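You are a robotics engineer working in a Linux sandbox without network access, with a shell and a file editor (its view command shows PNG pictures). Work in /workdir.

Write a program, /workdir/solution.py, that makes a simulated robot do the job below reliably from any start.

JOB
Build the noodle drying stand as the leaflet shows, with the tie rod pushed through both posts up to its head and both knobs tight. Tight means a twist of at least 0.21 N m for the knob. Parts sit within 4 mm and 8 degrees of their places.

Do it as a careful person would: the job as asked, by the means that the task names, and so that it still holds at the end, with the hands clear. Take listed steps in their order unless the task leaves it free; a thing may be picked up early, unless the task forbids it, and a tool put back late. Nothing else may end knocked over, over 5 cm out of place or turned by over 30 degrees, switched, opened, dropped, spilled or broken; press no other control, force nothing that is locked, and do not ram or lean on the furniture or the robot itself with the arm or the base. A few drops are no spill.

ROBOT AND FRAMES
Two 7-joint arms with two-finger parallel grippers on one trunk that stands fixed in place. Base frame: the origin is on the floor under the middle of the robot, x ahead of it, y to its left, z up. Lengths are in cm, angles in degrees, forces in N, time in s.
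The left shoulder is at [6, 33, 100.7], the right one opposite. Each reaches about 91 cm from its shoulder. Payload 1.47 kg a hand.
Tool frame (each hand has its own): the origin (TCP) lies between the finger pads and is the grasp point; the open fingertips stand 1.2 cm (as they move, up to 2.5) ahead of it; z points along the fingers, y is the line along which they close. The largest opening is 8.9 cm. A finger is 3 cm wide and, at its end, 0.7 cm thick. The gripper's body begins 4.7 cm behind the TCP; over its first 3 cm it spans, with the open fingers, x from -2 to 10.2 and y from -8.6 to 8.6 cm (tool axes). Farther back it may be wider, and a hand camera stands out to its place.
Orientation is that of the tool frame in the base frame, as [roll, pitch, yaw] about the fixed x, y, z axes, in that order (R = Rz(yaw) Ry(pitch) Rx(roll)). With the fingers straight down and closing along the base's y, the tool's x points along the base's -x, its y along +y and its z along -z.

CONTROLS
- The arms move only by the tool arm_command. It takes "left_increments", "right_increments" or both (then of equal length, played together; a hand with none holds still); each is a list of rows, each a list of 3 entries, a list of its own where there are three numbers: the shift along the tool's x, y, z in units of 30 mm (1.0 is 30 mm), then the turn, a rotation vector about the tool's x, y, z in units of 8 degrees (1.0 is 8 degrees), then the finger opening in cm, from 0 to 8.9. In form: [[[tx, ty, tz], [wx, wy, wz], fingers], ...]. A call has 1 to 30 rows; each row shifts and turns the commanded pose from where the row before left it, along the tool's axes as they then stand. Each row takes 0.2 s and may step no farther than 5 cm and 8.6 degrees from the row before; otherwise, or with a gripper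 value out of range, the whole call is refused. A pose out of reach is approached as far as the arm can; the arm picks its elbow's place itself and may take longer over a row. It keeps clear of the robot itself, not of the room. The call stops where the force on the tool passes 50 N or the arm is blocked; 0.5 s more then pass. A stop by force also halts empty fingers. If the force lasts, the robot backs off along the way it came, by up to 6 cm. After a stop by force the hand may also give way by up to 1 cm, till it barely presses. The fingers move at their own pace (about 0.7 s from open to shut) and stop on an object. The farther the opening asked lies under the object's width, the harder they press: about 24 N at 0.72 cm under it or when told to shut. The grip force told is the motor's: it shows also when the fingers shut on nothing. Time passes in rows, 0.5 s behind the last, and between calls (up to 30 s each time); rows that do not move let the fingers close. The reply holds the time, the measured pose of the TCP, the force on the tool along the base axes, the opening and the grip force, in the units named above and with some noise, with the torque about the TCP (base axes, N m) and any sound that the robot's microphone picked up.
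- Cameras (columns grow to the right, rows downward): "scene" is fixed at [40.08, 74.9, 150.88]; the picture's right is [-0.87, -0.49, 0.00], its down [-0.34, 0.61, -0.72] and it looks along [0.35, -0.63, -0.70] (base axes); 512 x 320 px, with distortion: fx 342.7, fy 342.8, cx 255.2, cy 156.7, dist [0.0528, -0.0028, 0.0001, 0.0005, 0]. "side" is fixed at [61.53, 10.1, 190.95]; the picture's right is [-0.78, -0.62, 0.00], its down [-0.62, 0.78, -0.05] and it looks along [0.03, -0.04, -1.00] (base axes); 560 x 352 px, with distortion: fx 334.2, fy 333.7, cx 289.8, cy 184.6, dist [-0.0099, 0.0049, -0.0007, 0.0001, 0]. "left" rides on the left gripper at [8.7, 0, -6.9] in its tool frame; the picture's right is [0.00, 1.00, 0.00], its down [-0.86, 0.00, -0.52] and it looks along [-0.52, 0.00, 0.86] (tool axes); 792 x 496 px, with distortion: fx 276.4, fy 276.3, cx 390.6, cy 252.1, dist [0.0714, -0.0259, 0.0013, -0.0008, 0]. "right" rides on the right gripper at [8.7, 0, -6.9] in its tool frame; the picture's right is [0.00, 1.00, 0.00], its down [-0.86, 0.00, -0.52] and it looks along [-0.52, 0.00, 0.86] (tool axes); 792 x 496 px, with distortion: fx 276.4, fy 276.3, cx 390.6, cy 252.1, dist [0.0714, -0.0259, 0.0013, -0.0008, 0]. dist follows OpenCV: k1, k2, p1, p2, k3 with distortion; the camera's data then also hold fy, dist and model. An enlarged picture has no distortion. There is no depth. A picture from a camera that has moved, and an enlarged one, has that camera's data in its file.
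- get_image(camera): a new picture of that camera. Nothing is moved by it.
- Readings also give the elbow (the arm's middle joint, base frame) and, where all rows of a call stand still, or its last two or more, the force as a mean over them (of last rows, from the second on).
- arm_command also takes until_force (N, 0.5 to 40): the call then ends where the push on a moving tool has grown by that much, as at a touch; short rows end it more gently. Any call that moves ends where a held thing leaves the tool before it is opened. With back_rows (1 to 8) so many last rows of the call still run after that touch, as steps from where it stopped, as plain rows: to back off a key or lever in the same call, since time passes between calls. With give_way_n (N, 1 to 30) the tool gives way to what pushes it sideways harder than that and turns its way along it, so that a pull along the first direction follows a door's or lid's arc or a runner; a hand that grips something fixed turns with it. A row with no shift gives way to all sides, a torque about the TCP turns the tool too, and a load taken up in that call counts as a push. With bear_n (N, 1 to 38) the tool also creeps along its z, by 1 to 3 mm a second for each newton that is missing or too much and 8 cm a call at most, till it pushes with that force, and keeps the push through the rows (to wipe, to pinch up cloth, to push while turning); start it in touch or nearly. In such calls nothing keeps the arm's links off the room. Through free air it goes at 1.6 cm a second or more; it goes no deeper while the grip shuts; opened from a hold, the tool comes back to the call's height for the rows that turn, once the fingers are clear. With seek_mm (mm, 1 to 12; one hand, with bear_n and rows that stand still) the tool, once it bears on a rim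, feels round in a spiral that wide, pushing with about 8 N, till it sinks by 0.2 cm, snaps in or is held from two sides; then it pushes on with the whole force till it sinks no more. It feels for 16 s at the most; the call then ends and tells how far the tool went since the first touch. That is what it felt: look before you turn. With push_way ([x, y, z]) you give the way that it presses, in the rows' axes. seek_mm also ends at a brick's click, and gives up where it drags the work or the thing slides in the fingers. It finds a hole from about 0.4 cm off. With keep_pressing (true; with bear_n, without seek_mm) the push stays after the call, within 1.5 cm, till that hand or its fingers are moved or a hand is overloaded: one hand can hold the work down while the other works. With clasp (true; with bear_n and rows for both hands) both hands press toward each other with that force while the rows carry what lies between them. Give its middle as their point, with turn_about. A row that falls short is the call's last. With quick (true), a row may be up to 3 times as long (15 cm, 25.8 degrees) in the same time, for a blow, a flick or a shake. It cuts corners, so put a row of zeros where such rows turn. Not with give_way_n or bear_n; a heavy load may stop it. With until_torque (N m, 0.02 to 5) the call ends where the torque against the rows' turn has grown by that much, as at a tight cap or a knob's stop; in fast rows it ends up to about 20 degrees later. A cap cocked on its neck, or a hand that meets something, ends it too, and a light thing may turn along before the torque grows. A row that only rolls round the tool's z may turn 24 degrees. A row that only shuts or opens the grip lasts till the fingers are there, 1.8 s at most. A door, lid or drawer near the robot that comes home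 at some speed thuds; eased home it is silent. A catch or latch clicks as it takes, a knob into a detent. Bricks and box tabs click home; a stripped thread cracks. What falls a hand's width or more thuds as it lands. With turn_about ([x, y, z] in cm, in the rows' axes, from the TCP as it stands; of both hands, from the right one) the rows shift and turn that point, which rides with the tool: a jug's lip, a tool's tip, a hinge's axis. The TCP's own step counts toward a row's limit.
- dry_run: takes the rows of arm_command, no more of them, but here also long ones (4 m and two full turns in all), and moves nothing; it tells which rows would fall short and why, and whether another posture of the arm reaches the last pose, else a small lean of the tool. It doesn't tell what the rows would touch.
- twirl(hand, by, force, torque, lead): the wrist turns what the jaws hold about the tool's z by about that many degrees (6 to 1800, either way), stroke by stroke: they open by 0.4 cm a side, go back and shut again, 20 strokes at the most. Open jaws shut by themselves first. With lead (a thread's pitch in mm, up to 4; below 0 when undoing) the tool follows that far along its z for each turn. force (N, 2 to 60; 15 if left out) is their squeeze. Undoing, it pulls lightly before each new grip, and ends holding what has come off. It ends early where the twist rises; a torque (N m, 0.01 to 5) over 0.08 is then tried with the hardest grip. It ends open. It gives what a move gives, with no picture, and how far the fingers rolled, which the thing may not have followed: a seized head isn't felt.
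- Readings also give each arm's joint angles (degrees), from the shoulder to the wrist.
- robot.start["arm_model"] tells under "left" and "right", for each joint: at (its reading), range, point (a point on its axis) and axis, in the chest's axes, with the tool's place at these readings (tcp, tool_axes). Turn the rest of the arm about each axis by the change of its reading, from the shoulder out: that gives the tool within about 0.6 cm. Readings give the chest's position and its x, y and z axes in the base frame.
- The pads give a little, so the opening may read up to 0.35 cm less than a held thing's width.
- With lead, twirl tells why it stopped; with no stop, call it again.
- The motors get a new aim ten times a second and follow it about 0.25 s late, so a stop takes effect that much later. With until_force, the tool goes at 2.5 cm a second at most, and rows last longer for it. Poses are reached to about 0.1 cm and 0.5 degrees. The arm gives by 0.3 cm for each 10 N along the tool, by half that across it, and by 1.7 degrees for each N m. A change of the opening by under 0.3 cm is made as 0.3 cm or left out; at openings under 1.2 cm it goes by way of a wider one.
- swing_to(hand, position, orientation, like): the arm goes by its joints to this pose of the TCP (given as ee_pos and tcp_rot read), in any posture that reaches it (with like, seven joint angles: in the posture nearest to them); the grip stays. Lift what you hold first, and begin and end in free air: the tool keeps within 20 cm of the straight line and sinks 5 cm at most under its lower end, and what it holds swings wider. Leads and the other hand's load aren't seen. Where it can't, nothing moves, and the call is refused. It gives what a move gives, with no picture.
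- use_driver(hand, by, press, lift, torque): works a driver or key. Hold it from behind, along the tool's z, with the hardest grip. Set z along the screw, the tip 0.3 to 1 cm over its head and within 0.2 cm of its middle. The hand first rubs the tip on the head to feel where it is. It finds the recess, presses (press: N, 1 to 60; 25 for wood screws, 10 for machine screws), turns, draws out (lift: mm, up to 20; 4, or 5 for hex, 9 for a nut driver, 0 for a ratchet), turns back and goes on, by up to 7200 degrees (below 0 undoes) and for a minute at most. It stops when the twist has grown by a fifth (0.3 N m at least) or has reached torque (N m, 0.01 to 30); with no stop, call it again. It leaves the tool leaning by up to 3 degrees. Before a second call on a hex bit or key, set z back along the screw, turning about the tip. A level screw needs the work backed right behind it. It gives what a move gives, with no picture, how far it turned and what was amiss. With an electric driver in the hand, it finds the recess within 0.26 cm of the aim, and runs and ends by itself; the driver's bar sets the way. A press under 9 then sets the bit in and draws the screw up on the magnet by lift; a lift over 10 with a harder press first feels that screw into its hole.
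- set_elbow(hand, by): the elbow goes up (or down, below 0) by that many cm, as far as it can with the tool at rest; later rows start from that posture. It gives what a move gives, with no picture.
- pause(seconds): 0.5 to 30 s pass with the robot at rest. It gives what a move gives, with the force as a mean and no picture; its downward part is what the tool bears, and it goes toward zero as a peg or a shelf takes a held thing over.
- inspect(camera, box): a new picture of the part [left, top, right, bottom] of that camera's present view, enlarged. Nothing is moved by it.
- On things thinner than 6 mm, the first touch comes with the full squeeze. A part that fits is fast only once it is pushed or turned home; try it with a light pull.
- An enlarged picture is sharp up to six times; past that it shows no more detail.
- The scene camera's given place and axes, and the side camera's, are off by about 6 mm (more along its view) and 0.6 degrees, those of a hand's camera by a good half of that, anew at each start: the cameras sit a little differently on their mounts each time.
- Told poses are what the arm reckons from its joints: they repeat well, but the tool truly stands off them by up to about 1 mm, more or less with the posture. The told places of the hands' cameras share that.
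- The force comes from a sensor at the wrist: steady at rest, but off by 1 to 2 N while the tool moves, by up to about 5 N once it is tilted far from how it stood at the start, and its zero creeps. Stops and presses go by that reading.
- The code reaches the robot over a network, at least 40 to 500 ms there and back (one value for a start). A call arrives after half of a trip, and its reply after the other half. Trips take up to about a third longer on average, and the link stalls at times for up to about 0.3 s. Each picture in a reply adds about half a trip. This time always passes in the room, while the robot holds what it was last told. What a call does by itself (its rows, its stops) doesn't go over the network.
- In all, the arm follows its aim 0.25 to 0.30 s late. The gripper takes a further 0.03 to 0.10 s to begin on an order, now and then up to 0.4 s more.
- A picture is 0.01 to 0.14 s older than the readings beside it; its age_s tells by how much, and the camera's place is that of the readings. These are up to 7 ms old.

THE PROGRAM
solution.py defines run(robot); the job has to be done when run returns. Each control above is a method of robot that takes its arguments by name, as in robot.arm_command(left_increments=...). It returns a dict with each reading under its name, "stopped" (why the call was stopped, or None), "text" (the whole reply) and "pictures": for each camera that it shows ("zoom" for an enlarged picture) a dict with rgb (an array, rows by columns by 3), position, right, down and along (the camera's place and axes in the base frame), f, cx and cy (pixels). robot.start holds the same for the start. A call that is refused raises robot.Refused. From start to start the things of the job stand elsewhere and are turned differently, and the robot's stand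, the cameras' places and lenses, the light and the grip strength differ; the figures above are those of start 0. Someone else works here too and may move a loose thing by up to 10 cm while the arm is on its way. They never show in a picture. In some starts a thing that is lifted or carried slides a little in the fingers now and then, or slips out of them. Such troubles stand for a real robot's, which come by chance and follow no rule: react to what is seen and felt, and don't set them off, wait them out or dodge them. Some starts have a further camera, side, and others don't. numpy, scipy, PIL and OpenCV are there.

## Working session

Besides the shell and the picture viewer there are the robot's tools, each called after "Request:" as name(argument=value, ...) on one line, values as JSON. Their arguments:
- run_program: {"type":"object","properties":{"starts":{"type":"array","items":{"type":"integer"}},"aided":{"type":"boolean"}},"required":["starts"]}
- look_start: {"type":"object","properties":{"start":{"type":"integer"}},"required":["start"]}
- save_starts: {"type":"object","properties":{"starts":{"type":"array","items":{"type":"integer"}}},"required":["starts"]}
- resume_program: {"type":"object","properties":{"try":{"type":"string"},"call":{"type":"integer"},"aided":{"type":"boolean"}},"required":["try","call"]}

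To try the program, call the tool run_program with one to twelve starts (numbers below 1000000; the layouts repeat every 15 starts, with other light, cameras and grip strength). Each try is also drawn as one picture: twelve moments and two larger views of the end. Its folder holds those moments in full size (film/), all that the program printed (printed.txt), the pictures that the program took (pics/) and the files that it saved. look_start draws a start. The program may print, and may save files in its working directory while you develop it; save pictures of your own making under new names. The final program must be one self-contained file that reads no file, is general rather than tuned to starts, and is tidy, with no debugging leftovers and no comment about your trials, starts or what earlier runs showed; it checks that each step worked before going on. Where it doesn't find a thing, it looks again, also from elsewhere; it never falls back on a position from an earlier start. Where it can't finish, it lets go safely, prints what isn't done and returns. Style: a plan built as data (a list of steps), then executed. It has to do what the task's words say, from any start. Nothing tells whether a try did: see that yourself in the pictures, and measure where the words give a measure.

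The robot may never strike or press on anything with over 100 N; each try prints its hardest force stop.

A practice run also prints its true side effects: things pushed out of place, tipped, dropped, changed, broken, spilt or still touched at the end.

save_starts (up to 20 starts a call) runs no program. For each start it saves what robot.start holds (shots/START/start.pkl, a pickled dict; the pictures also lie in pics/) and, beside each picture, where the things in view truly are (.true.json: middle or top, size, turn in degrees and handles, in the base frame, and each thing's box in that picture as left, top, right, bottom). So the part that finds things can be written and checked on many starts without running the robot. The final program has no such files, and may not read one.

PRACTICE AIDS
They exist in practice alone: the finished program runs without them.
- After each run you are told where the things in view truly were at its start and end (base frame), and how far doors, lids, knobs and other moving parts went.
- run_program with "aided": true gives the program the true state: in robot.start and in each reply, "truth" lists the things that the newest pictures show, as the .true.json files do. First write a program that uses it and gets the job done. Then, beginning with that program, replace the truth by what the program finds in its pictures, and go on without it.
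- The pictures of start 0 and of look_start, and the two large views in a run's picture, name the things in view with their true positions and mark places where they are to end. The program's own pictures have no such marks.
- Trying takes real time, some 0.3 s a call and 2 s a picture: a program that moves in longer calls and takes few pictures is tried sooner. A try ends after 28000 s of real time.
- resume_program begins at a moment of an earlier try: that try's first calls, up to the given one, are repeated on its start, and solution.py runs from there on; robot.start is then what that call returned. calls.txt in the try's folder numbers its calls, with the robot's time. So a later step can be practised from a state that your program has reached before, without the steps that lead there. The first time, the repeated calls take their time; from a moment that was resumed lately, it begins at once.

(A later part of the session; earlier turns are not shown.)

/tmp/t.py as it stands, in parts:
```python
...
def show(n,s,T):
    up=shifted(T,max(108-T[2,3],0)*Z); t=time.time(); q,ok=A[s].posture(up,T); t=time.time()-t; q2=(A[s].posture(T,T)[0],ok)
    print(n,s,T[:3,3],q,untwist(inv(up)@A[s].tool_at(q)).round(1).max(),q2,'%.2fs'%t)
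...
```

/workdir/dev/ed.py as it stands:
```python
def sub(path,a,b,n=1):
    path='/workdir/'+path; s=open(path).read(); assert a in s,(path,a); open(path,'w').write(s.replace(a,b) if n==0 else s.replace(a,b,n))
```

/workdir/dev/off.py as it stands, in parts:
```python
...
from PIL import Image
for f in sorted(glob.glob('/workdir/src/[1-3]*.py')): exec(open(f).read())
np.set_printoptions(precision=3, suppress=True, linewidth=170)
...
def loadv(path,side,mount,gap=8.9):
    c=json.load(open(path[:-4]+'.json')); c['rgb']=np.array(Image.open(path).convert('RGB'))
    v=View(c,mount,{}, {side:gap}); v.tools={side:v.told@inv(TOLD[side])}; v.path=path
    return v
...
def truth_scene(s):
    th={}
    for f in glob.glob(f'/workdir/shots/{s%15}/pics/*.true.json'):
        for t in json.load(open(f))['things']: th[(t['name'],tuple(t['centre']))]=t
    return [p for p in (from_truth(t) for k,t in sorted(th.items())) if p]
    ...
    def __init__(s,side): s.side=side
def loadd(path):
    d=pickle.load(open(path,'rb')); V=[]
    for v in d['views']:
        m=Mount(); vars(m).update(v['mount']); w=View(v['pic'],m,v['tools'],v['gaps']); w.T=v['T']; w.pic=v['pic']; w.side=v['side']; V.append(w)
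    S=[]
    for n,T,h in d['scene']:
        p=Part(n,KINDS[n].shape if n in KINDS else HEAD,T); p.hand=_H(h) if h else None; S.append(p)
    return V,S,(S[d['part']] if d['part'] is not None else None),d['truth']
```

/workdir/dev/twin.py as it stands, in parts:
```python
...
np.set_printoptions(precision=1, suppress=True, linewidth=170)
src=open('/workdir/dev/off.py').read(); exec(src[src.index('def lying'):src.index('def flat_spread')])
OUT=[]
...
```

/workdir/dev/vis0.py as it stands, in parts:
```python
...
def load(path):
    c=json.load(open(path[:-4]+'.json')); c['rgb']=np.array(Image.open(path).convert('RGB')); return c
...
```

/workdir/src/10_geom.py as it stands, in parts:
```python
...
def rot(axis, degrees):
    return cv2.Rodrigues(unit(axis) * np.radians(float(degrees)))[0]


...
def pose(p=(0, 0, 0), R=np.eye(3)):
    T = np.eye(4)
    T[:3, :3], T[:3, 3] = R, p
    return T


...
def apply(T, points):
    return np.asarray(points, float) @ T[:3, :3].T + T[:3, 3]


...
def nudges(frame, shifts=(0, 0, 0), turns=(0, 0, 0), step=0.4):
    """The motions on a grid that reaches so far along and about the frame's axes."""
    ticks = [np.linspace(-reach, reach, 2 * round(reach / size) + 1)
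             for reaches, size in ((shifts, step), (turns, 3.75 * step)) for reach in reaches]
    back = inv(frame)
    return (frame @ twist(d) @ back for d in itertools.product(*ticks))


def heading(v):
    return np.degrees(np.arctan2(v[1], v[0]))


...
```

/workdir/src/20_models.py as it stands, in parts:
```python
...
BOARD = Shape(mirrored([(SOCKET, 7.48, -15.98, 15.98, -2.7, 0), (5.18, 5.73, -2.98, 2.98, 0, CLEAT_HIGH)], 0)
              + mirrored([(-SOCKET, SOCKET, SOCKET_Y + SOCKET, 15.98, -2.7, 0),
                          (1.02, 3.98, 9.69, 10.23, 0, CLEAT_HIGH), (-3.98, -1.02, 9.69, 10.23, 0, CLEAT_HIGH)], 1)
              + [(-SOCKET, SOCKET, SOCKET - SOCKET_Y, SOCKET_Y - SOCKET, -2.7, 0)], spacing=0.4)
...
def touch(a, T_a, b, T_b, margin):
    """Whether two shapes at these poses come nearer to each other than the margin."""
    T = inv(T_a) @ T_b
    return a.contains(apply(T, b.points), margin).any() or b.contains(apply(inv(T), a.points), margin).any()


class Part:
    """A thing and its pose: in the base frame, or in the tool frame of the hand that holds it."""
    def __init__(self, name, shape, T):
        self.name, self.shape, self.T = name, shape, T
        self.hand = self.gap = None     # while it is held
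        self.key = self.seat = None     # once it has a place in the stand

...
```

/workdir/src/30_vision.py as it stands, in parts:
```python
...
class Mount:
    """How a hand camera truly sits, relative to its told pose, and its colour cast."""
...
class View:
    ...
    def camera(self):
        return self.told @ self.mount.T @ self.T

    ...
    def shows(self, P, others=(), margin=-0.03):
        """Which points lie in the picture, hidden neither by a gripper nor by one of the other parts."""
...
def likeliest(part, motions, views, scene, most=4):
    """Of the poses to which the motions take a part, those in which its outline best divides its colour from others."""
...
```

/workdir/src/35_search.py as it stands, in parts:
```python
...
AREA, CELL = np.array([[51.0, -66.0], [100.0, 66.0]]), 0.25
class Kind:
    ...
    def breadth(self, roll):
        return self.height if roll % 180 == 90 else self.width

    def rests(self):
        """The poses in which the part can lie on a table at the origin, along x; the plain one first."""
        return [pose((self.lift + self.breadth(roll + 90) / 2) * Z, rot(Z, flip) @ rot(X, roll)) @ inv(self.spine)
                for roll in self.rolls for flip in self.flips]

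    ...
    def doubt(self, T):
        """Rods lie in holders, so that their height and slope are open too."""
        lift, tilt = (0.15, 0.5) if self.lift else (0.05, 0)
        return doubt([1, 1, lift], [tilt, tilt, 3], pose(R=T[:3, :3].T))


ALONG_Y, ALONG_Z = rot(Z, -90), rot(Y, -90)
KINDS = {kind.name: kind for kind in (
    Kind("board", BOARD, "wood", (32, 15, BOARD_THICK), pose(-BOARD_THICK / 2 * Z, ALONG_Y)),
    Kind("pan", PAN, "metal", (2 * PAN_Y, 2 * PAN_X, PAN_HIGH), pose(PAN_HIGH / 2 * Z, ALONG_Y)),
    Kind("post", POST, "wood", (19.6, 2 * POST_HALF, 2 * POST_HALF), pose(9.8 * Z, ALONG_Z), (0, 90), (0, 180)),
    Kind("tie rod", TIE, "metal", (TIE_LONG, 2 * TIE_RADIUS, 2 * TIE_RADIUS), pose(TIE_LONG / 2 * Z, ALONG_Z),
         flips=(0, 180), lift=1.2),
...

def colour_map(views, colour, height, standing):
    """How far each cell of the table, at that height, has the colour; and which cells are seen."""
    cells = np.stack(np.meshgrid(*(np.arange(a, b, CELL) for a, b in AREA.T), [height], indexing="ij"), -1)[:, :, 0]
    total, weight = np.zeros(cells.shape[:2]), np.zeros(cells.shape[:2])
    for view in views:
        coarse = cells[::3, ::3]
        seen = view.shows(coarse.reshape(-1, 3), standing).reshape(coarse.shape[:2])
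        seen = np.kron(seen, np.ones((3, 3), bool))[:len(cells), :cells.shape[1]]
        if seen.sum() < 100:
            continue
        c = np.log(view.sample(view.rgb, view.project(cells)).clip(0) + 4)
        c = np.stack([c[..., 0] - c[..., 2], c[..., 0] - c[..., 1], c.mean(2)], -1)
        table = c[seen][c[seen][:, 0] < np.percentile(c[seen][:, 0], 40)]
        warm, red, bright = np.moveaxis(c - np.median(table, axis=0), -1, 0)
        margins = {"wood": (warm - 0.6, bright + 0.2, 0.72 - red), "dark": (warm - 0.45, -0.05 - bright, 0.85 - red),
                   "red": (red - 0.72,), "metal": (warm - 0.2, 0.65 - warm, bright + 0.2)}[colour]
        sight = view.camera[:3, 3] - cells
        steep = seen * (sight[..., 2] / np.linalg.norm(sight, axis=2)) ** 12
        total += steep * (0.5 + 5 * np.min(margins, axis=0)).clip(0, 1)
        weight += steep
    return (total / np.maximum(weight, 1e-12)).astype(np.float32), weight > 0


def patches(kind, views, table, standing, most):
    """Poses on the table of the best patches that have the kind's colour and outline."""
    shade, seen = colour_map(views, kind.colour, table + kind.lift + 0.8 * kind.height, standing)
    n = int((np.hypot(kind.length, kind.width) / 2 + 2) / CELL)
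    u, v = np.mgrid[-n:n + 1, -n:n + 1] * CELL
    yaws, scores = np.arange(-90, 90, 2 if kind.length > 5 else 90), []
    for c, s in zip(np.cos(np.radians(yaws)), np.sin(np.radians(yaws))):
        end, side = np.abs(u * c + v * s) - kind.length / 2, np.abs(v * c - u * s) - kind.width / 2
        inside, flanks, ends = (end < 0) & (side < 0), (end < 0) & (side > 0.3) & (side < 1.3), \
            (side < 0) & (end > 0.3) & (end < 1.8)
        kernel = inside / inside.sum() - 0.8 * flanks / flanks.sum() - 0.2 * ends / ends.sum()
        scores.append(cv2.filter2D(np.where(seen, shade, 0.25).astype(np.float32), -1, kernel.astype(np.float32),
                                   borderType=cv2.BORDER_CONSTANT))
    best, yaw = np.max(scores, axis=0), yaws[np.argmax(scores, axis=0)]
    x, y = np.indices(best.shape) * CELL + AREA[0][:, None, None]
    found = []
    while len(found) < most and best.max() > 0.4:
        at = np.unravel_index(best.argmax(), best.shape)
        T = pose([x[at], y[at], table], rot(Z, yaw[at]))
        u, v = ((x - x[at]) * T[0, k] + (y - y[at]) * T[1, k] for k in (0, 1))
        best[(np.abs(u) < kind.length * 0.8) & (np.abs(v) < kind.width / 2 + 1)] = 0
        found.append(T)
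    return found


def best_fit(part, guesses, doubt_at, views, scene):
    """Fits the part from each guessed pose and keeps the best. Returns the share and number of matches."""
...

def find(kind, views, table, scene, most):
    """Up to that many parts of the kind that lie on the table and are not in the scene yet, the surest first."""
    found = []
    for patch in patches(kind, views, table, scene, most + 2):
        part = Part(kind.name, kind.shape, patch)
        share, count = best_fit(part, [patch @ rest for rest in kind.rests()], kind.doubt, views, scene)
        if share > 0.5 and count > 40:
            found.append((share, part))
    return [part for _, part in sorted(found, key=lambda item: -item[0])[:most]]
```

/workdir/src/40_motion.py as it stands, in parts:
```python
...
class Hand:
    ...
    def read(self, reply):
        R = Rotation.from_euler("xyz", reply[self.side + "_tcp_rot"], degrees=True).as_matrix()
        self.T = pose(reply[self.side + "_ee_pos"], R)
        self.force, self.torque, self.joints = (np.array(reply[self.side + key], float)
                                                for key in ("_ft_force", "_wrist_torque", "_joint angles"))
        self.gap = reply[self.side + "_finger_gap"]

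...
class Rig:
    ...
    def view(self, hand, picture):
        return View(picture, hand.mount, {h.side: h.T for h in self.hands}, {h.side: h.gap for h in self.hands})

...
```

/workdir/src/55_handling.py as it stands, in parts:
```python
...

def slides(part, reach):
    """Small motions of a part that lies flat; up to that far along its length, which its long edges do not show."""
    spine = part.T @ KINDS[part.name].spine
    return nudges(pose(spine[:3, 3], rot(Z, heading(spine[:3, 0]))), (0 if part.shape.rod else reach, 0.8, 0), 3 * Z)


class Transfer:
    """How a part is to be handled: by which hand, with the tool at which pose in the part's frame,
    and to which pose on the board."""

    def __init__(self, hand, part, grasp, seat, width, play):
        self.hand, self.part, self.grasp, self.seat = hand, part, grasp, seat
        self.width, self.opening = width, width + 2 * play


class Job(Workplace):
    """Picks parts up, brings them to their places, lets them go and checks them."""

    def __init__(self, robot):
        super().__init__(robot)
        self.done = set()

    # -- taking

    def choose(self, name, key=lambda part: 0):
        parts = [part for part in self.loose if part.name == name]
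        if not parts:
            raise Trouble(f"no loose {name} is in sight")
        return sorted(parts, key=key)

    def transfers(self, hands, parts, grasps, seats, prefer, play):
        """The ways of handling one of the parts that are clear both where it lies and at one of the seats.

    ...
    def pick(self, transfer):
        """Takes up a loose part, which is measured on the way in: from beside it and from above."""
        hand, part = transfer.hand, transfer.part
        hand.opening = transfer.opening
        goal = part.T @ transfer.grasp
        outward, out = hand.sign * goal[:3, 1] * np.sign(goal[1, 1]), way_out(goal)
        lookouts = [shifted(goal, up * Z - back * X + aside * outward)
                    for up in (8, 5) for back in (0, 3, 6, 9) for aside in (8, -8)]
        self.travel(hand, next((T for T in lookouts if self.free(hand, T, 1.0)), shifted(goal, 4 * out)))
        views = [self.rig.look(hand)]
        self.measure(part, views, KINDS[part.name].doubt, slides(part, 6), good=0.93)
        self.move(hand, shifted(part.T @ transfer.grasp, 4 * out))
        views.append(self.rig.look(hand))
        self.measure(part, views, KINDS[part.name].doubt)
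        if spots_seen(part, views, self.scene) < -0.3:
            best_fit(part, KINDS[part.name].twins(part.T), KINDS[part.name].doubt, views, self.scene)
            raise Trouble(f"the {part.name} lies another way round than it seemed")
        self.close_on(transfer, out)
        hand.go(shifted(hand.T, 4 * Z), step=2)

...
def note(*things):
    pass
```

View /tmp/a.png

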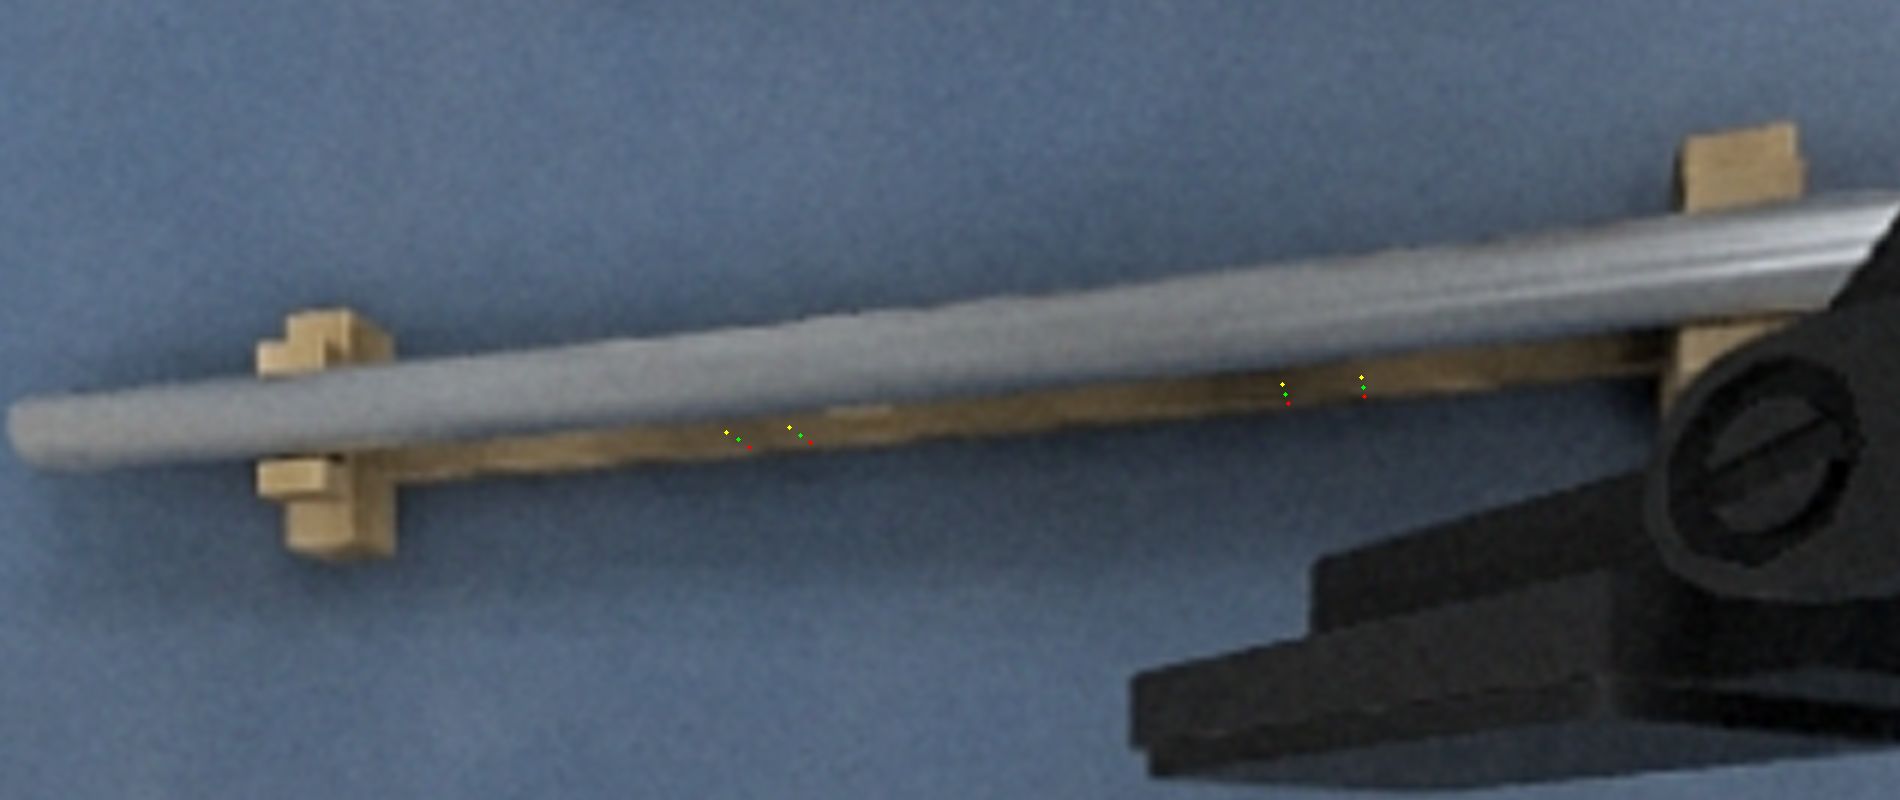

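```bash
cd /workdir && for r in 033_start0 033_start5 033_start8 032_start2; do echo $r; awk '/===== posts upright/{f=1} f' runs/$r/log.txt | grep "bar on board" | sed -e 's/.*\[ *//' -e 's/\]//' | awk '{printf "(%.2f %.2f %.1f) ", $1, ($2>0?$2-12.98:$2+12.98), $6} END{print ""}' | fold -w 200; done; grep -h "trouble at" runs/03[0-3]*/log.txt | sed -e 's/.*call [0-9]* //' -e 's/:[0-9]*//g' -e 's/\[.*\]//' | cut -c1-110 | sort | uniq -c | sort -rn | head -30
```

```text
033_start0
(0.02 -0.02 -0.5) (0.03 -0.06 -2.7) (0.02 0.06 0.1) (0.05 -0.09 0.1) (0.10 0.16 0.4) (0.04 -0.15 0.1) (0.11 0.20 0.3) (0.04 -0.12 0.2) (0.14 0.24 -0.0) (0.01 -0.13 0.2) (0.17 0.24 0.1) (0.07 -0.14 0.1
) (0.18 0.26 0.2) (0.06 -0.16 0.0) (0.18 0.27 0.3) (0.07 -0.16 -0.0) (0.17 0.25 0.4) (0.07 -0.16 -0.0) (0.16 0.23 0.3) (0.07 -0.14 0.1) (0.17 0.19 0.2) (0.01 -0.15 0.1) (0.13 0.16 0.4) (0.05 -0.18 -0.
1) (0.14 0.17 0.5) (0.01 -0.13 0.2) 
033_start5
(0.04 0.00 -0.1) (-0.03 -0.08 -2.9) (0.04 -0.04 -0.0) (-0.01 -0.03 -0.2) (0.03 0.02 0.1) (0.05 -0.05 0.0) (0.03 0.02 0.2) (0.03 -0.09 -0.1) (0.05 0.02 0.1) (0.01 -0.10 -0.1) (0.19 0.30 -0.6) (0.07 -0.
07 -0.2) (0.14 0.18 -0.3) (0.02 -0.09 -0.2) (0.09 0.13 -0.1) (0.07 -0.09 -0.3) (0.06 0.17 0.8) (-0.03 -0.08 -0.2) (0.06 0.10 0.4) (-0.02 -0.09 -0.5) (-0.03 -0.04 0.6) (0.03 -0.09 -0.3) (0.01 0.04 0.4)
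 (0.02 -0.09 -0.3) (-0.01 0.10 0.8) (0.06 -0.09 -0.2) 
033_start8
(0.01 0.06 -1.1) (-0.02 -0.05 -2.4) (-0.01 0.04 -0.1) (-0.00 -0.03 0.1) (0.06 0.11 -0.0) (0.01 -0.04 0.2) (0.11 0.16 -0.5) (0.00 -0.05 0.1) (0.08 0.15 -0.2) (0.04 -0.03 0.2) (0.08 0.15 -0.1) (0.03 -0.
03 0.2) (0.08 0.15 -0.2) (0.04 -0.03 0.2) (0.11 0.15 -0.2) (-0.05 -0.04 0.1) (0.05 0.13 -0.1) (0.05 -0.04 0.2) 
032_start2
(0.02 0.03 -3.5) (-0.02 -0.01 -2.2) (0.01 0.02 -0.6) (-0.02 -0.01 -0.1) (0.02 0.11 -0.4) (0.05 -0.01 0.1) (0.04 0.13 -0.6) (0.03 -0.04 0.1) (0.04 0.15 -0.5) (0.08 -0.01 0.1) (0.04 0.14 -0.5) (0.03 -0.
03 0.1) (0.02 0.08 -0.4) (0.08 -0.04 -0.1) (0.03 0.13 -0.3) (0.01 -0.05 0.1) (-0.05 0.02 -0.2) (0.06 -0.03 0.1) 
     11 the tie rod is not in up to its head | thread_tie_rod < carry_out
     10 the rod is off its place by  cm | confirm < lay_rod < carry_out
     10 the board is no longer where it was | follow_stand < take_another_look < carry_out
     10 no grasp of the rod is clear | plan < lay_rod < carry_out
     10 no grasp of the post is clear | plan < stand_post < carry_out
      7 the tie rod is not seen where it should be | measure < thread_tie_rod < carry_out
      5 the post is not seen where it should be | measure < pick < stand_post < carry_out
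      5 the fingers did not close on the tie rod | close_on < pick < enter_tie_rod < carry_out
      4 the tie rod does not slide in | push_tie_rod < thread_tie_rod < carry_out
      3 the tie rod is not seen where it should be | measure < measure_load < aim < thread_tie_rod < carry_out
      3 the tie rod is not seen where it should be | measure < measure_load < aim < enter_tie_rod < carry_out
      3 the bar is not seen where it should be | measure < pick < fit_bar < carry_out
      2 the board is no longer where it was | follow_stand < look < aim < enter_tie_rod < carry_out
      1 the tie rod slipped out of the fingers | play < go < pick < enter_tie_rod < carry_out
      1 the tie rod slipped out of the fingers | play < feel < push_tie_rod < enter_tie_rod < carry_out
      1 the left hand has no clear way to  | move < travel < tighten_knob < carry_out
      1 the board is no longer where it was | follow_stand < look < aim < thread_tie_rod < carry_out
      1 the board is no longer where it was | follow_stand < look < aim < lower < fit_bar < carry_out
      1 the bar slipped out of the fingers | play < go < move < fit_bar < carry_out
      1 the bar is not seen where it should be | measure < measure_upright < look < tighten_knob < carry_out
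      1 no loose bar is in sight | choose < fit_bar < carry_out
```

```bash
cd /workdir && cat > /tmp/e.py <<'E'
import sys; sys.path.insert(0,'/workdir/dev')
from ed import sub
M='src/20_models.py'; F='src/35_search.py'; J='src/50_job.py'; H='src/55_handling.py'; S='src/60_steps.py'; K='src/65_knobs.py'
sub(M,'''        self.hand = self.gap = None ''','''        self.askew = True               # unless it was seen to lie flat, or in its holder
        self.hand = self.gap = None ''')
a=open('/workdir/'+F).read()
i=a.index('    def rests(self):'); j=a.index('ALONG_Y, ALONG_Z =')
a=a[:i]+'''    def rests(self, lift):
        """The poses in which the part can lie along x, that high over the origin; the plain one first."""
        return [pose((lift + self.breadth(roll + 90) / 2) * Z, rot(Z, flip) @ rot(X, roll)) @ inv(self.spine)
                for roll in self.rolls for flip in self.flips]

    def twins(self, T):
        """The poses in which the part fills about the same box as at T."""
        return [T @ self.spine @ pose(R=rot(Z, flip) @ rot(X, roll)) @ inv(self.spine)
                for roll in self.rolls for flip in self.flips]


'''+a[j:]
a=a.replace('''def colour_map(views, colour, height, standing):
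    """How far each cell of the table, at that height, has the colour; and which cells are seen."""
''','''def resting_doubt(part):
    """The doubt about a loose part's pose. In a holder its height and slope are a little open; askew, wide open."""
    lift, tilt = (0.8, 4) if part.askew else (0.15, 0.5) if KINDS[part.name].lift else (0.05, 0)
    return lambda T: doubt([1, 1, lift], [tilt, tilt, 3], pose(KINDS[part.name].spine[:3, 3], T[:3, :3].T))


def colour_map(views, colour, table, height, known):
    """How far each cell, that high over the table, has the colour; and which are seen apart from the known parts."""
''')
a=a.replace('[height], indexing="ij"), -1)[:, :, 0]','[table + height], indexing="ij"), -1)\n    cells = cells[:, :, 0]')
a=a.replace('''        coarse = cells[::3, ::3]
        seen = view.shows(coarse.reshape(-1, 3), standing).reshape(coarse.shape[:2])
        seen = np.kron(seen, np.ones((3, 3), bool))[:len(cells), :cells.shape[1]]
''','''        sight = view.camera[:3, 3] - cells
        behind = (cells - sight * height / sight[..., 2:])[::2, ::2] + [CELL / 2, CELL / 2, 0]
        seen = view.shows(behind.reshape(-1, 3), known, 0.2).reshape(behind.shape[:2])
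        seen = np.kron(seen, np.ones((2, 2), bool))
''')
a=a.replace('''        table = c[seen][c[seen][:, 0] < np.percentile(c[seen][:, 0], 40)]
        warm, red, bright = np.moveaxis(c - np.median(table, axis=0), -1, 0)
''','''        bluest = c[seen][c[seen][:, 0] < np.percentile(c[seen][:, 0], 40)]
        warm, red, bright = np.moveaxis(c - np.median(bluest, axis=0), -1, 0)
''')
a=a.replace('''"red": (red - 0.72,), "metal": (warm - 0.2, 0.65 - warm, bright + 0.2)}[colour]
        sight = view.camera[:3, 3] - cells
''','''"red": (red - 0.72,), "metal": (warm - 0.2, 0.65 - warm, bright + 0.2), "bare": (0.25 - warm,)}
''').replace('np.min(margins, axis=0)','np.min(margins[colour], axis=0)')
a=a.replace('def patches(kind, views, table, standing, most):','def patches(kind, views, table, known, most):')
a=a.replace('colour_map(views, kind.colour, table + kind.lift + 0.8 * kind.height, standing)','colour_map(views, kind.colour, table, kind.lift + 0.8 * kind.height, known)')
i=a.index('def find(')
a=a[:i]+'''def slides(part, reach):
    """Small motions of a loose part; up to that far along its length, which its long edges do not show."""
    spine = part.T @ KINDS[part.name].spine
    return nudges(pose(spine[:3, 3], rot(Z, heading(spine[:3, 0]))), (0 if part.shape.rod else reach, 0.8, 0), 3 * Z)


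def identify(kind, patch, views, scene):
    """The part that best explains a patch, and the share of its edges that match. It may lie askew on other things."""
    flat, askew = (Part(kind.name, kind.shape, patch @ kind.rests(1.2)[0]) for _ in range(2))
    flat.askew = False
    share, count = best_fit(flat, [patch @ rest for rest in kind.rests(kind.lift)], resting_doubt(flat), views, scene)
    results = [(share * (count > 40), flat)]
    if results[0][0] < 0.8:
        guesses = likeliest(askew, nudges(askew.T @ kind.spine, (0, 1.2, 2), (0, 9, 3)), views, scene, 3)
        twins = [twin for guess in guesses for twin in kind.twins(guess)]
        share, count = best_fit(askew, twins, resting_doubt(askew), views, scene)
        results.append((share * (count > 40) - 0.08, askew))
    note("identify", kind.name, patch[:2, 3], [(round(s, 2), (p.T @ kind.spine)[:3, 3]) for s, p in results])
    return max(results, key=lambda result: result[0])


def find(kind, views, table, scene, most):
    """Up to that many parts of the kind that are not in the scene yet, the surest first."""
    candidates = [identify(kind, patch, views, scene) for patch in patches(kind, views, table, scene, most + 2)]
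    found = []
    for share, part in sorted(candidates, key=lambda candidate: -candidate[0]):
        sunk = part.askew and apply(part.T, part.shape.points)[:, 2].min() < table - 0.5
        if share > 0.5 and not sunk and not any(touch(part.shape, part.T, p.shape, p.T, -0.35) for p in scene + found):
            found.append(part)
    return found[:most]

'''
open('/workdir/'+F,'w').write(a)
a=open('/workdir/'+H).read()
i=a.index('def slides('); j=a.index('class Transfer')
a=a[:i]+a[j:]
a=a.replace('KINDS[part.name].doubt','resting_doubt(part)')
open('/workdir/'+H,'w').write(a)
sub(J,'KINDS[part.name].doubt','resting_doubt(part)')
sub('dev/off.py','def loadd(','def note(*a): pass\ndef loadd(')
E
python3 /tmp/e.py; cat > dev/b_survey.py <<'E'
"""Offline survey on the pictures of earlier runs."""
import sys; sys.path.insert(0,'/workdir/dev')
exec(open('/workdir/dev/off.py').read())
KIT = {"pan": 1, "post": 2, "tie rod": 1, "bar": 2, "knob": 2, "rod": 6}
NAMES={'base board':'board','flour pan':'pan','notched bar':'bar','drying rod':'rod'}
def wide_views(run):
    st=pickle.load(open(sorted(glob.glob(run+'/state_*.pkl'))[0],'rb')); V=[]
    for side in ('left','right'):
        m=Mount(); m.T,m.margin,_,m.cast=st['hands'][side]
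        for f in sorted(glob.glob(f'{run}/pics/0*_{side}.png'))[1:]:
            c=json.load(open(f[:-4]+'.json'))
            if int(os.path.basename(f)[:3])<st['ncall'] and c['position'][2]>115: V.append(loadv(f,side,m))
    return V,st
if __name__=='__main__':
  for run in sys.argv[1:]:
    V,st=wide_views(run); n=int(run.split('start')[1]); tr=truth_scene(n); t0=time.time()
    scene=[Part('board',BOARD,st['parts'][0][1])]; rep=[]; cand=[]
    _id=identify
    def ident(*a):
        r=_id(*a); cand.append(r); return r
    identify=ident
    for name,k in KIT.items():
        cand.clear(); fs=find(KINDS[name],V,st['table'],scene,k); scene+=fs
        for s,p in cand:
            c=(p.T@KINDS[name].spine)[:3,3]
            d=min(np.linalg.norm((c-(q.T@KINDS[name].spine)[:3,3])) if name not in('post','tie rod') else np.linalg.norm((apply(p.T,(11.2 if name=='post' else 13.6)*Z)-apply(q.T,(11.2 if name=='post' else 13.6)*Z))) for q in tr if NAMES.get(q.name,q.name)==name)
            rep.append(f"{name[:4]}{'+' if p in fs else '-'}{s:.2f}{'a' if p.askew else ''}"+(f"({d:.1f})" if d>0.4 else ''))
        if len(fs)<k: rep.append('MISSING '+name)
    identify=_id
    print(run[-8:],len(V),'%.0fs'%(time.time()-t0),' '.join(rep),flush=True)
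E
python3 dev/b_survey.py runs/033_start{0,4,5,6,7,8} > /tmp/o1 2>&1 & python3 dev/b_survey.py runs/033_start{9,10,11,12,13,14} > /tmp/o2 2>&1; wait; cat /tmp/o1 /tmp/o2
```

```text
3_start0 4 19s pan+1.00 pan-0.00(18.1) post+0.94 post+0.87 post-0.36a(51.8) post-0.45a(59.2) tie +0.74 tie -0.56(51.0) tie -0.54(88.0) bar+0.88 bar+0.86 bar-0.42(63.7) knob+0.79 knob+0.84 rod+0.86 rod+0.89 rod+0.88 rod+0.84 rod+0.94 rod+0.91
3_start4 4 17s pan+0.89 post+0.86 post+0.85 post-0.28a(50.4) post-0.35(54.4) tie +0.84 tie -0.53(99.7) tie -0.54(43.6) bar+0.86 bar+0.84 bar-0.35(67.8) knob+0.77 knob+0.77 rod+0.88 rod+0.88 rod+0.96 rod+0.87 rod+0.85 rod+0.85
3_start5 4 20s pan+1.00 post+0.89 post+0.88 post-0.29a(45.7) post-0.30a(50.2) tie +0.73 tie -0.67(53.0) tie -0.54(96.5) bar+0.87 bar+0.87 bar-0.33a(73.4) bar-0.50(69.4) knob+0.80 knob+0.81 rod+0.93 rod+0.91 rod+0.93 rod+0.88 rod+0.88 rod+0.94
3_start6 4 20s pan+0.95 post+0.84 post+0.95 post-0.30(50.2) post-0.32a(51.5) tie +0.73 tie -0.57(37.3) tie -0.53(96.1) bar+0.84 bar+0.87 bar-0.34a(67.8) bar-0.45(67.2) knob+0.81 knob+0.84 rod+0.86 rod+0.86 rod+0.88 rod+0.88 rod+0.94 rod+0.93
3_start7 4 18s pan+0.99 post+0.93 post+0.89 post-0.35a(52.4) post-0.33a(46.2) tie +0.70 tie -0.61(40.5) tie -0.54(98.3) bar+0.85 bar+0.84 bar-0.50(67.7) knob+0.75 knob+0.81 rod+0.85 rod+0.85 rod+0.86 rod+0.89 rod+0.83 rod+0.85
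3_start8 4 17s pan+0.99 post+0.88 post+0.94 post-0.36a(45.4) post-0.33(49.2) tie +0.86 tie -0.54a(53.2) tie -0.48(30.2) bar+0.87 bar+0.87 bar-0.47(63.3) knob+0.80 knob+0.81 rod+0.91 rod+0.88 rod+0.98 rod+0.93 rod+0.94 rod+0.89
3_start9 4 17s pan+1.00 post+0.92 post+0.91 post-0.41a(61.8) post-0.36(45.6) tie +0.83 tie -0.54(69.3) tie -0.16(57.1) bar+0.86 bar+0.86 bar-0.52(68.3) knob+0.84 knob+0.82 rod+0.87 rod+0.84 rod+0.89 rod+0.92 rod+0.93 rod+0.97
_start10 4 19s pan+0.99 pan-0.00(15.0) pan-0.00(12.8) post+0.86 post+0.89 post-0.27(47.0) post-0.35(55.0) tie +0.75 tie -0.64(39.7) tie -0.10(55.3) bar+0.88 bar+0.86 bar-0.43(65.0) knob+0.79 knob+0.80 rod+0.83 rod+0.80 rod+0.86 rod+0.86 rod+0.86 rod+0.98
_start11 4 19s pan+1.00 pan-0.00(20.5) pan-0.00(13.1) post+0.87 post+0.88 post-0.35(53.2) post-0.44(57.4) tie +0.85 tie -0.59(32.8) tie -0.07(47.9) bar+0.85 bar+0.85 bar-0.39(68.2) knob+0.77 knob+0.75 rod+0.83 rod+0.87 rod+0.83 rod+0.97 rod+0.91 rod+0.84a
_start12 4 17s pan+1.00 pan-0.00(25.5) post+0.87 post+0.96 post-0.33a(63.3) post-0.37a(60.3) tie +0.83 tie -0.51(99.4) tie -0.58(46.4) bar+0.87 bar+0.87 bar-0.46(68.8) knob+0.82 knob+0.80 rod+0.90 rod+0.84 rod+0.84 rod+0.85 rod+0.88 rod+0.84
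_start13 4 23s pan+0.82 post+0.75 post+0.83 post-0.35(43.4) post-0.31(49.4) tie +0.71 tie -0.65a(59.3) tie -0.69a(58.0) bar+0.85 bar+0.87 bar-0.32(69.4) bar-0.45(65.8) knob+0.76 knob+0.79 rod+0.95 rod+0.94 rod+0.90 rod+0.87 rod+0.93 rod+0.90
_start14 4 21s pan+0.99 pan-0.00(12.1) post+0.85 post+0.93 post-0.29a(48.2) post-0.29a(54.1) tie +0.85 tie -0.53(33.7) tie -0.11(48.6) bar+0.86 bar+0.87 bar-0.36a(71.3) bar-0.40(68.4) knob+0.79 knob+0.82 rod+0.87 rod+0.88 rod+0.85 rod+0.86 rod+0.86 rod+0.94
```

```bash
cd /workdir && cat > /tmp/e.py <<'E'
import sys; sys.path.insert(0,'/workdir/dev')
from ed import sub
sub('src/50_job.py','KIT = {"pan": 1, "post": 2, "tie rod": 1, "bar": 2, "knob": 2, "rod": 6}','KIT = {"pan": 1, "knob": 2, "bar": 2, "post": 2, "rod": 6, "tie rod": 1}       # the most distinct first')
sub('dev/b_survey.py','KIT = {"pan": 1, "post": 2, "tie rod": 1, "bar": 2, "knob": 2, "rod": 6}','KIT = {"pan": 1, "knob": 2, "bar": 2, "post": 2, "rod": 6, "tie rod": 1}')
sub('src/35_search.py','''        T = pose([x[at], y[at], table], rot(Z, yaw[at]))
''','''        T = pose([x[at], y[at], table], rot(Z, yaw[at]))
        note("patch", best[at])
''')
sub('dev/b_survey.py',"if __name__","PS=[]\ndef note(*a):\n    if a[0]=='patch': PS.append(a[1])\nif __name__")
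sub('dev/b_survey.py',"cand.clear();","cand.clear(); PS.clear();")
sub('dev/b_survey.py',"for s,p in cand:","for (s,p),ps in zip(cand,PS):")
sub('dev/b_survey.py',"{s:.2f}","{s*100:.0f}/{ps*100:.0f}")
E
python3 /tmp/e.py; python3 dev/b_survey.py runs/033_start{0,4,5,6,7,8} > /tmp/o1 2>&1 & python3 dev/b_survey.py runs/033_start{9,10,11,12,13,14} > /tmp/o2 2>&1; wait; cat /tmp/o1 /tmp/o2
```

```text
3_start0 4 21s pan+100/95 pan-0/50(18.1) knob+79/89 knob+84/86 bar+88/90 bar+86/89 bar-42/44(63.7) post+94/92 post+87/91 post-36/50a(51.8) post-45/50a(59.2) rod+86/93 rod+89/91 rod+88/91 rod+84/90 rod+94/90 rod+91/89 tie +74/84 tie -56/55(51.0) tie -54/53(88.0)
3_start4 4 20s pan+89/95 knob+77/86 knob+77/82 bar+86/90 bar+84/90 bar-35/43(67.8) post+86/95 post+85/94 post-28/51a(50.4) post-35/51(54.4) rod+88/93 rod+88/91 rod+96/91 rod+87/90 rod+85/90 rod+85/89 tie +84/86 tie -53/57(99.7) tie -54/54(43.6)
3_start5 4 23s pan+100/95 knob+80/89 knob+81/86 bar+87/91 bar+87/83 bar-33/44a(73.4) bar-50/43(69.4) post+89/94 post+88/91 post-29/50a(45.7) post-30/50a(50.2) rod+93/94 rod+91/94 rod+93/93 rod+88/93 rod+88/93 rod+94/92 tie +73/86 tie -67/74(53.0) tie -54/44(96.5)
3_start6 4 23s pan+95/96 knob+81/81 knob+84/71 bar+84/89 bar+87/87 bar-34/46a(67.8) bar-45/45(67.2) post+84/93 post+95/92 post-30/51(50.2) post-32/51a(51.5) rod+86/88 rod+86/87 rod+88/86 rod+88/86 rod+94/85 rod+93/85 tie +73/85 tie -57/55(37.3) tie -53/51(96.1)
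3_start7 4 21s pan+99/96 knob+75/83 knob+81/70 bar+85/92 bar+84/87 bar-50/44(67.7) post+93/95 post+89/92 post-35/52a(52.4) post-33/52a(46.2) rod+85/94 rod+85/91 rod+86/91 rod+89/91 rod+83/90 rod+85/88 tie +70/90 tie -61/60(40.5) tie -54/59(98.3)
3_start8 4 21s pan+99/96 knob+80/86 knob+81/72 bar+87/93 bar+87/88 bar-47/44(63.3) post+88/92 post+94/91 post-36/51a(45.4) post-33/50(49.2) rod+91/88 rod+88/88 rod+93/88 rod+98/88 rod+94/87 rod+89/87 tie +86/89 tie -54/56a(53.2) tie -48/50(30.2)
3_start9 4 19s pan+100/95 knob+84/87 knob+82/70 bar+86/92 bar+86/87 bar-52/45(68.3) post+92/95 post+91/93 post-41/50a(61.8) post-36/49(45.6) rod+87/87 rod+84/86 rod+89/86 rod+92/85 rod+93/84 rod+97/84 tie +83/88 tie -54/61(69.3) tie -16/56(57.1)
_start10 4 22s pan+99/94 pan-0/50(15.0) pan-0/44(12.8) knob+79/89 knob+80/88 bar+88/89 bar+86/89 bar-43/43(65.0) post+86/93 post+89/90 post-27/51(47.0) post-35/51(55.0) rod+83/93 rod+80/92 rod+86/92 rod+86/92 rod+86/91 rod+98/91 tie +75/89 tie -64/55(39.7) tie -54/51(98.7)
_start11 4 22s pan+100/96 pan-0/46(20.5) pan-0/43(13.1) knob+77/77 knob+75/66 bar+85/91 bar+85/87 bar-39/43(68.2) post+87/94 post+88/92 post-35/52(53.2) post-34/52(42.5) rod+83/89 rod+87/88 rod+83/87 rod+97/87 rod+91/87 rod+84/85a tie +85/86 tie -59/54(32.8) tie -7/52(47.9)
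_start12 4 20s pan+100/96 pan-0/53(25.5) knob+82/82 knob+80/80 bar+87/87 bar+87/87 bar-46/44(68.8) post+87/94 post+96/91 post-33/53a(63.3) post-37/52a(60.3) rod+90/92 rod+84/90 rod+84/90 rod+85/89 rod+88/88 rod+84/88 tie +83/86 tie -51/61(99.4) tie -58/54(46.4)
_start13 4 27s pan+82/95 knob+76/77 knob+79/68 bar+85/90 bar+87/87 bar-32/45(69.4) bar-45/44(65.8) post+75/95 post+83/93 post-35/49(43.4) post-31/49(49.4) rod+95/89 rod+94/89 rod+90/89 rod+87/89 rod+93/88 rod+90/88 tie +71/82 tie -65/54a(59.3) tie -69/45a(58.0)
_start14 4 24s pan+99/96 pan-0/47(12.1) knob+79/89 knob+82/68 bar+86/89 bar+87/86 bar-36/45a(71.3) bar-40/43(68.4) post+85/94 post+93/93 post-33/50a(45.4) post-29/49a(54.1) rod+87/88 rod+88/88 rod+85/87 rod+86/86 rod+86/86 rod+94/86 tie +85/86 tie -53/55(33.7) tie -11/52(48.6)
```

```bash
cd /workdir && cat > /tmp/t3.py <<'E'
import sys; sys.argv=['x']; __name__='m'
exec(open('/workdir/dev/b_survey.py').read())
rows=[]
for n in (5,13):
    V,st=wide_views(f'runs/033_start{n}'); S=[Part(nm,KINDS[nm].shape,T) for nm,T,*_ in st['parts'] if nm!='tie rod']
    m,seen=colour_map(V,'metal',74,2.15,S); b,_=colour_map(V,'bare',74,0,[])
    f=lambda m:cv2.resize(np.dstack([m[::-1,::-1]*255]*3).astype(np.uint8),(792,294))
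    rows.append(np.hstack([V[2].rgb.astype(np.uint8),np.vstack([f(np.where(seen,m,.25)),np.zeros((202,792,3),np.uint8)]),np.vstack([f(b),np.zeros((202,792,3),np.uint8)])]))
Image.fromarray(np.vstack(rows)).resize((1900,793)).save('/tmp/a.png')
E
python3 /tmp/t3.py
```

```text
(no output)
```

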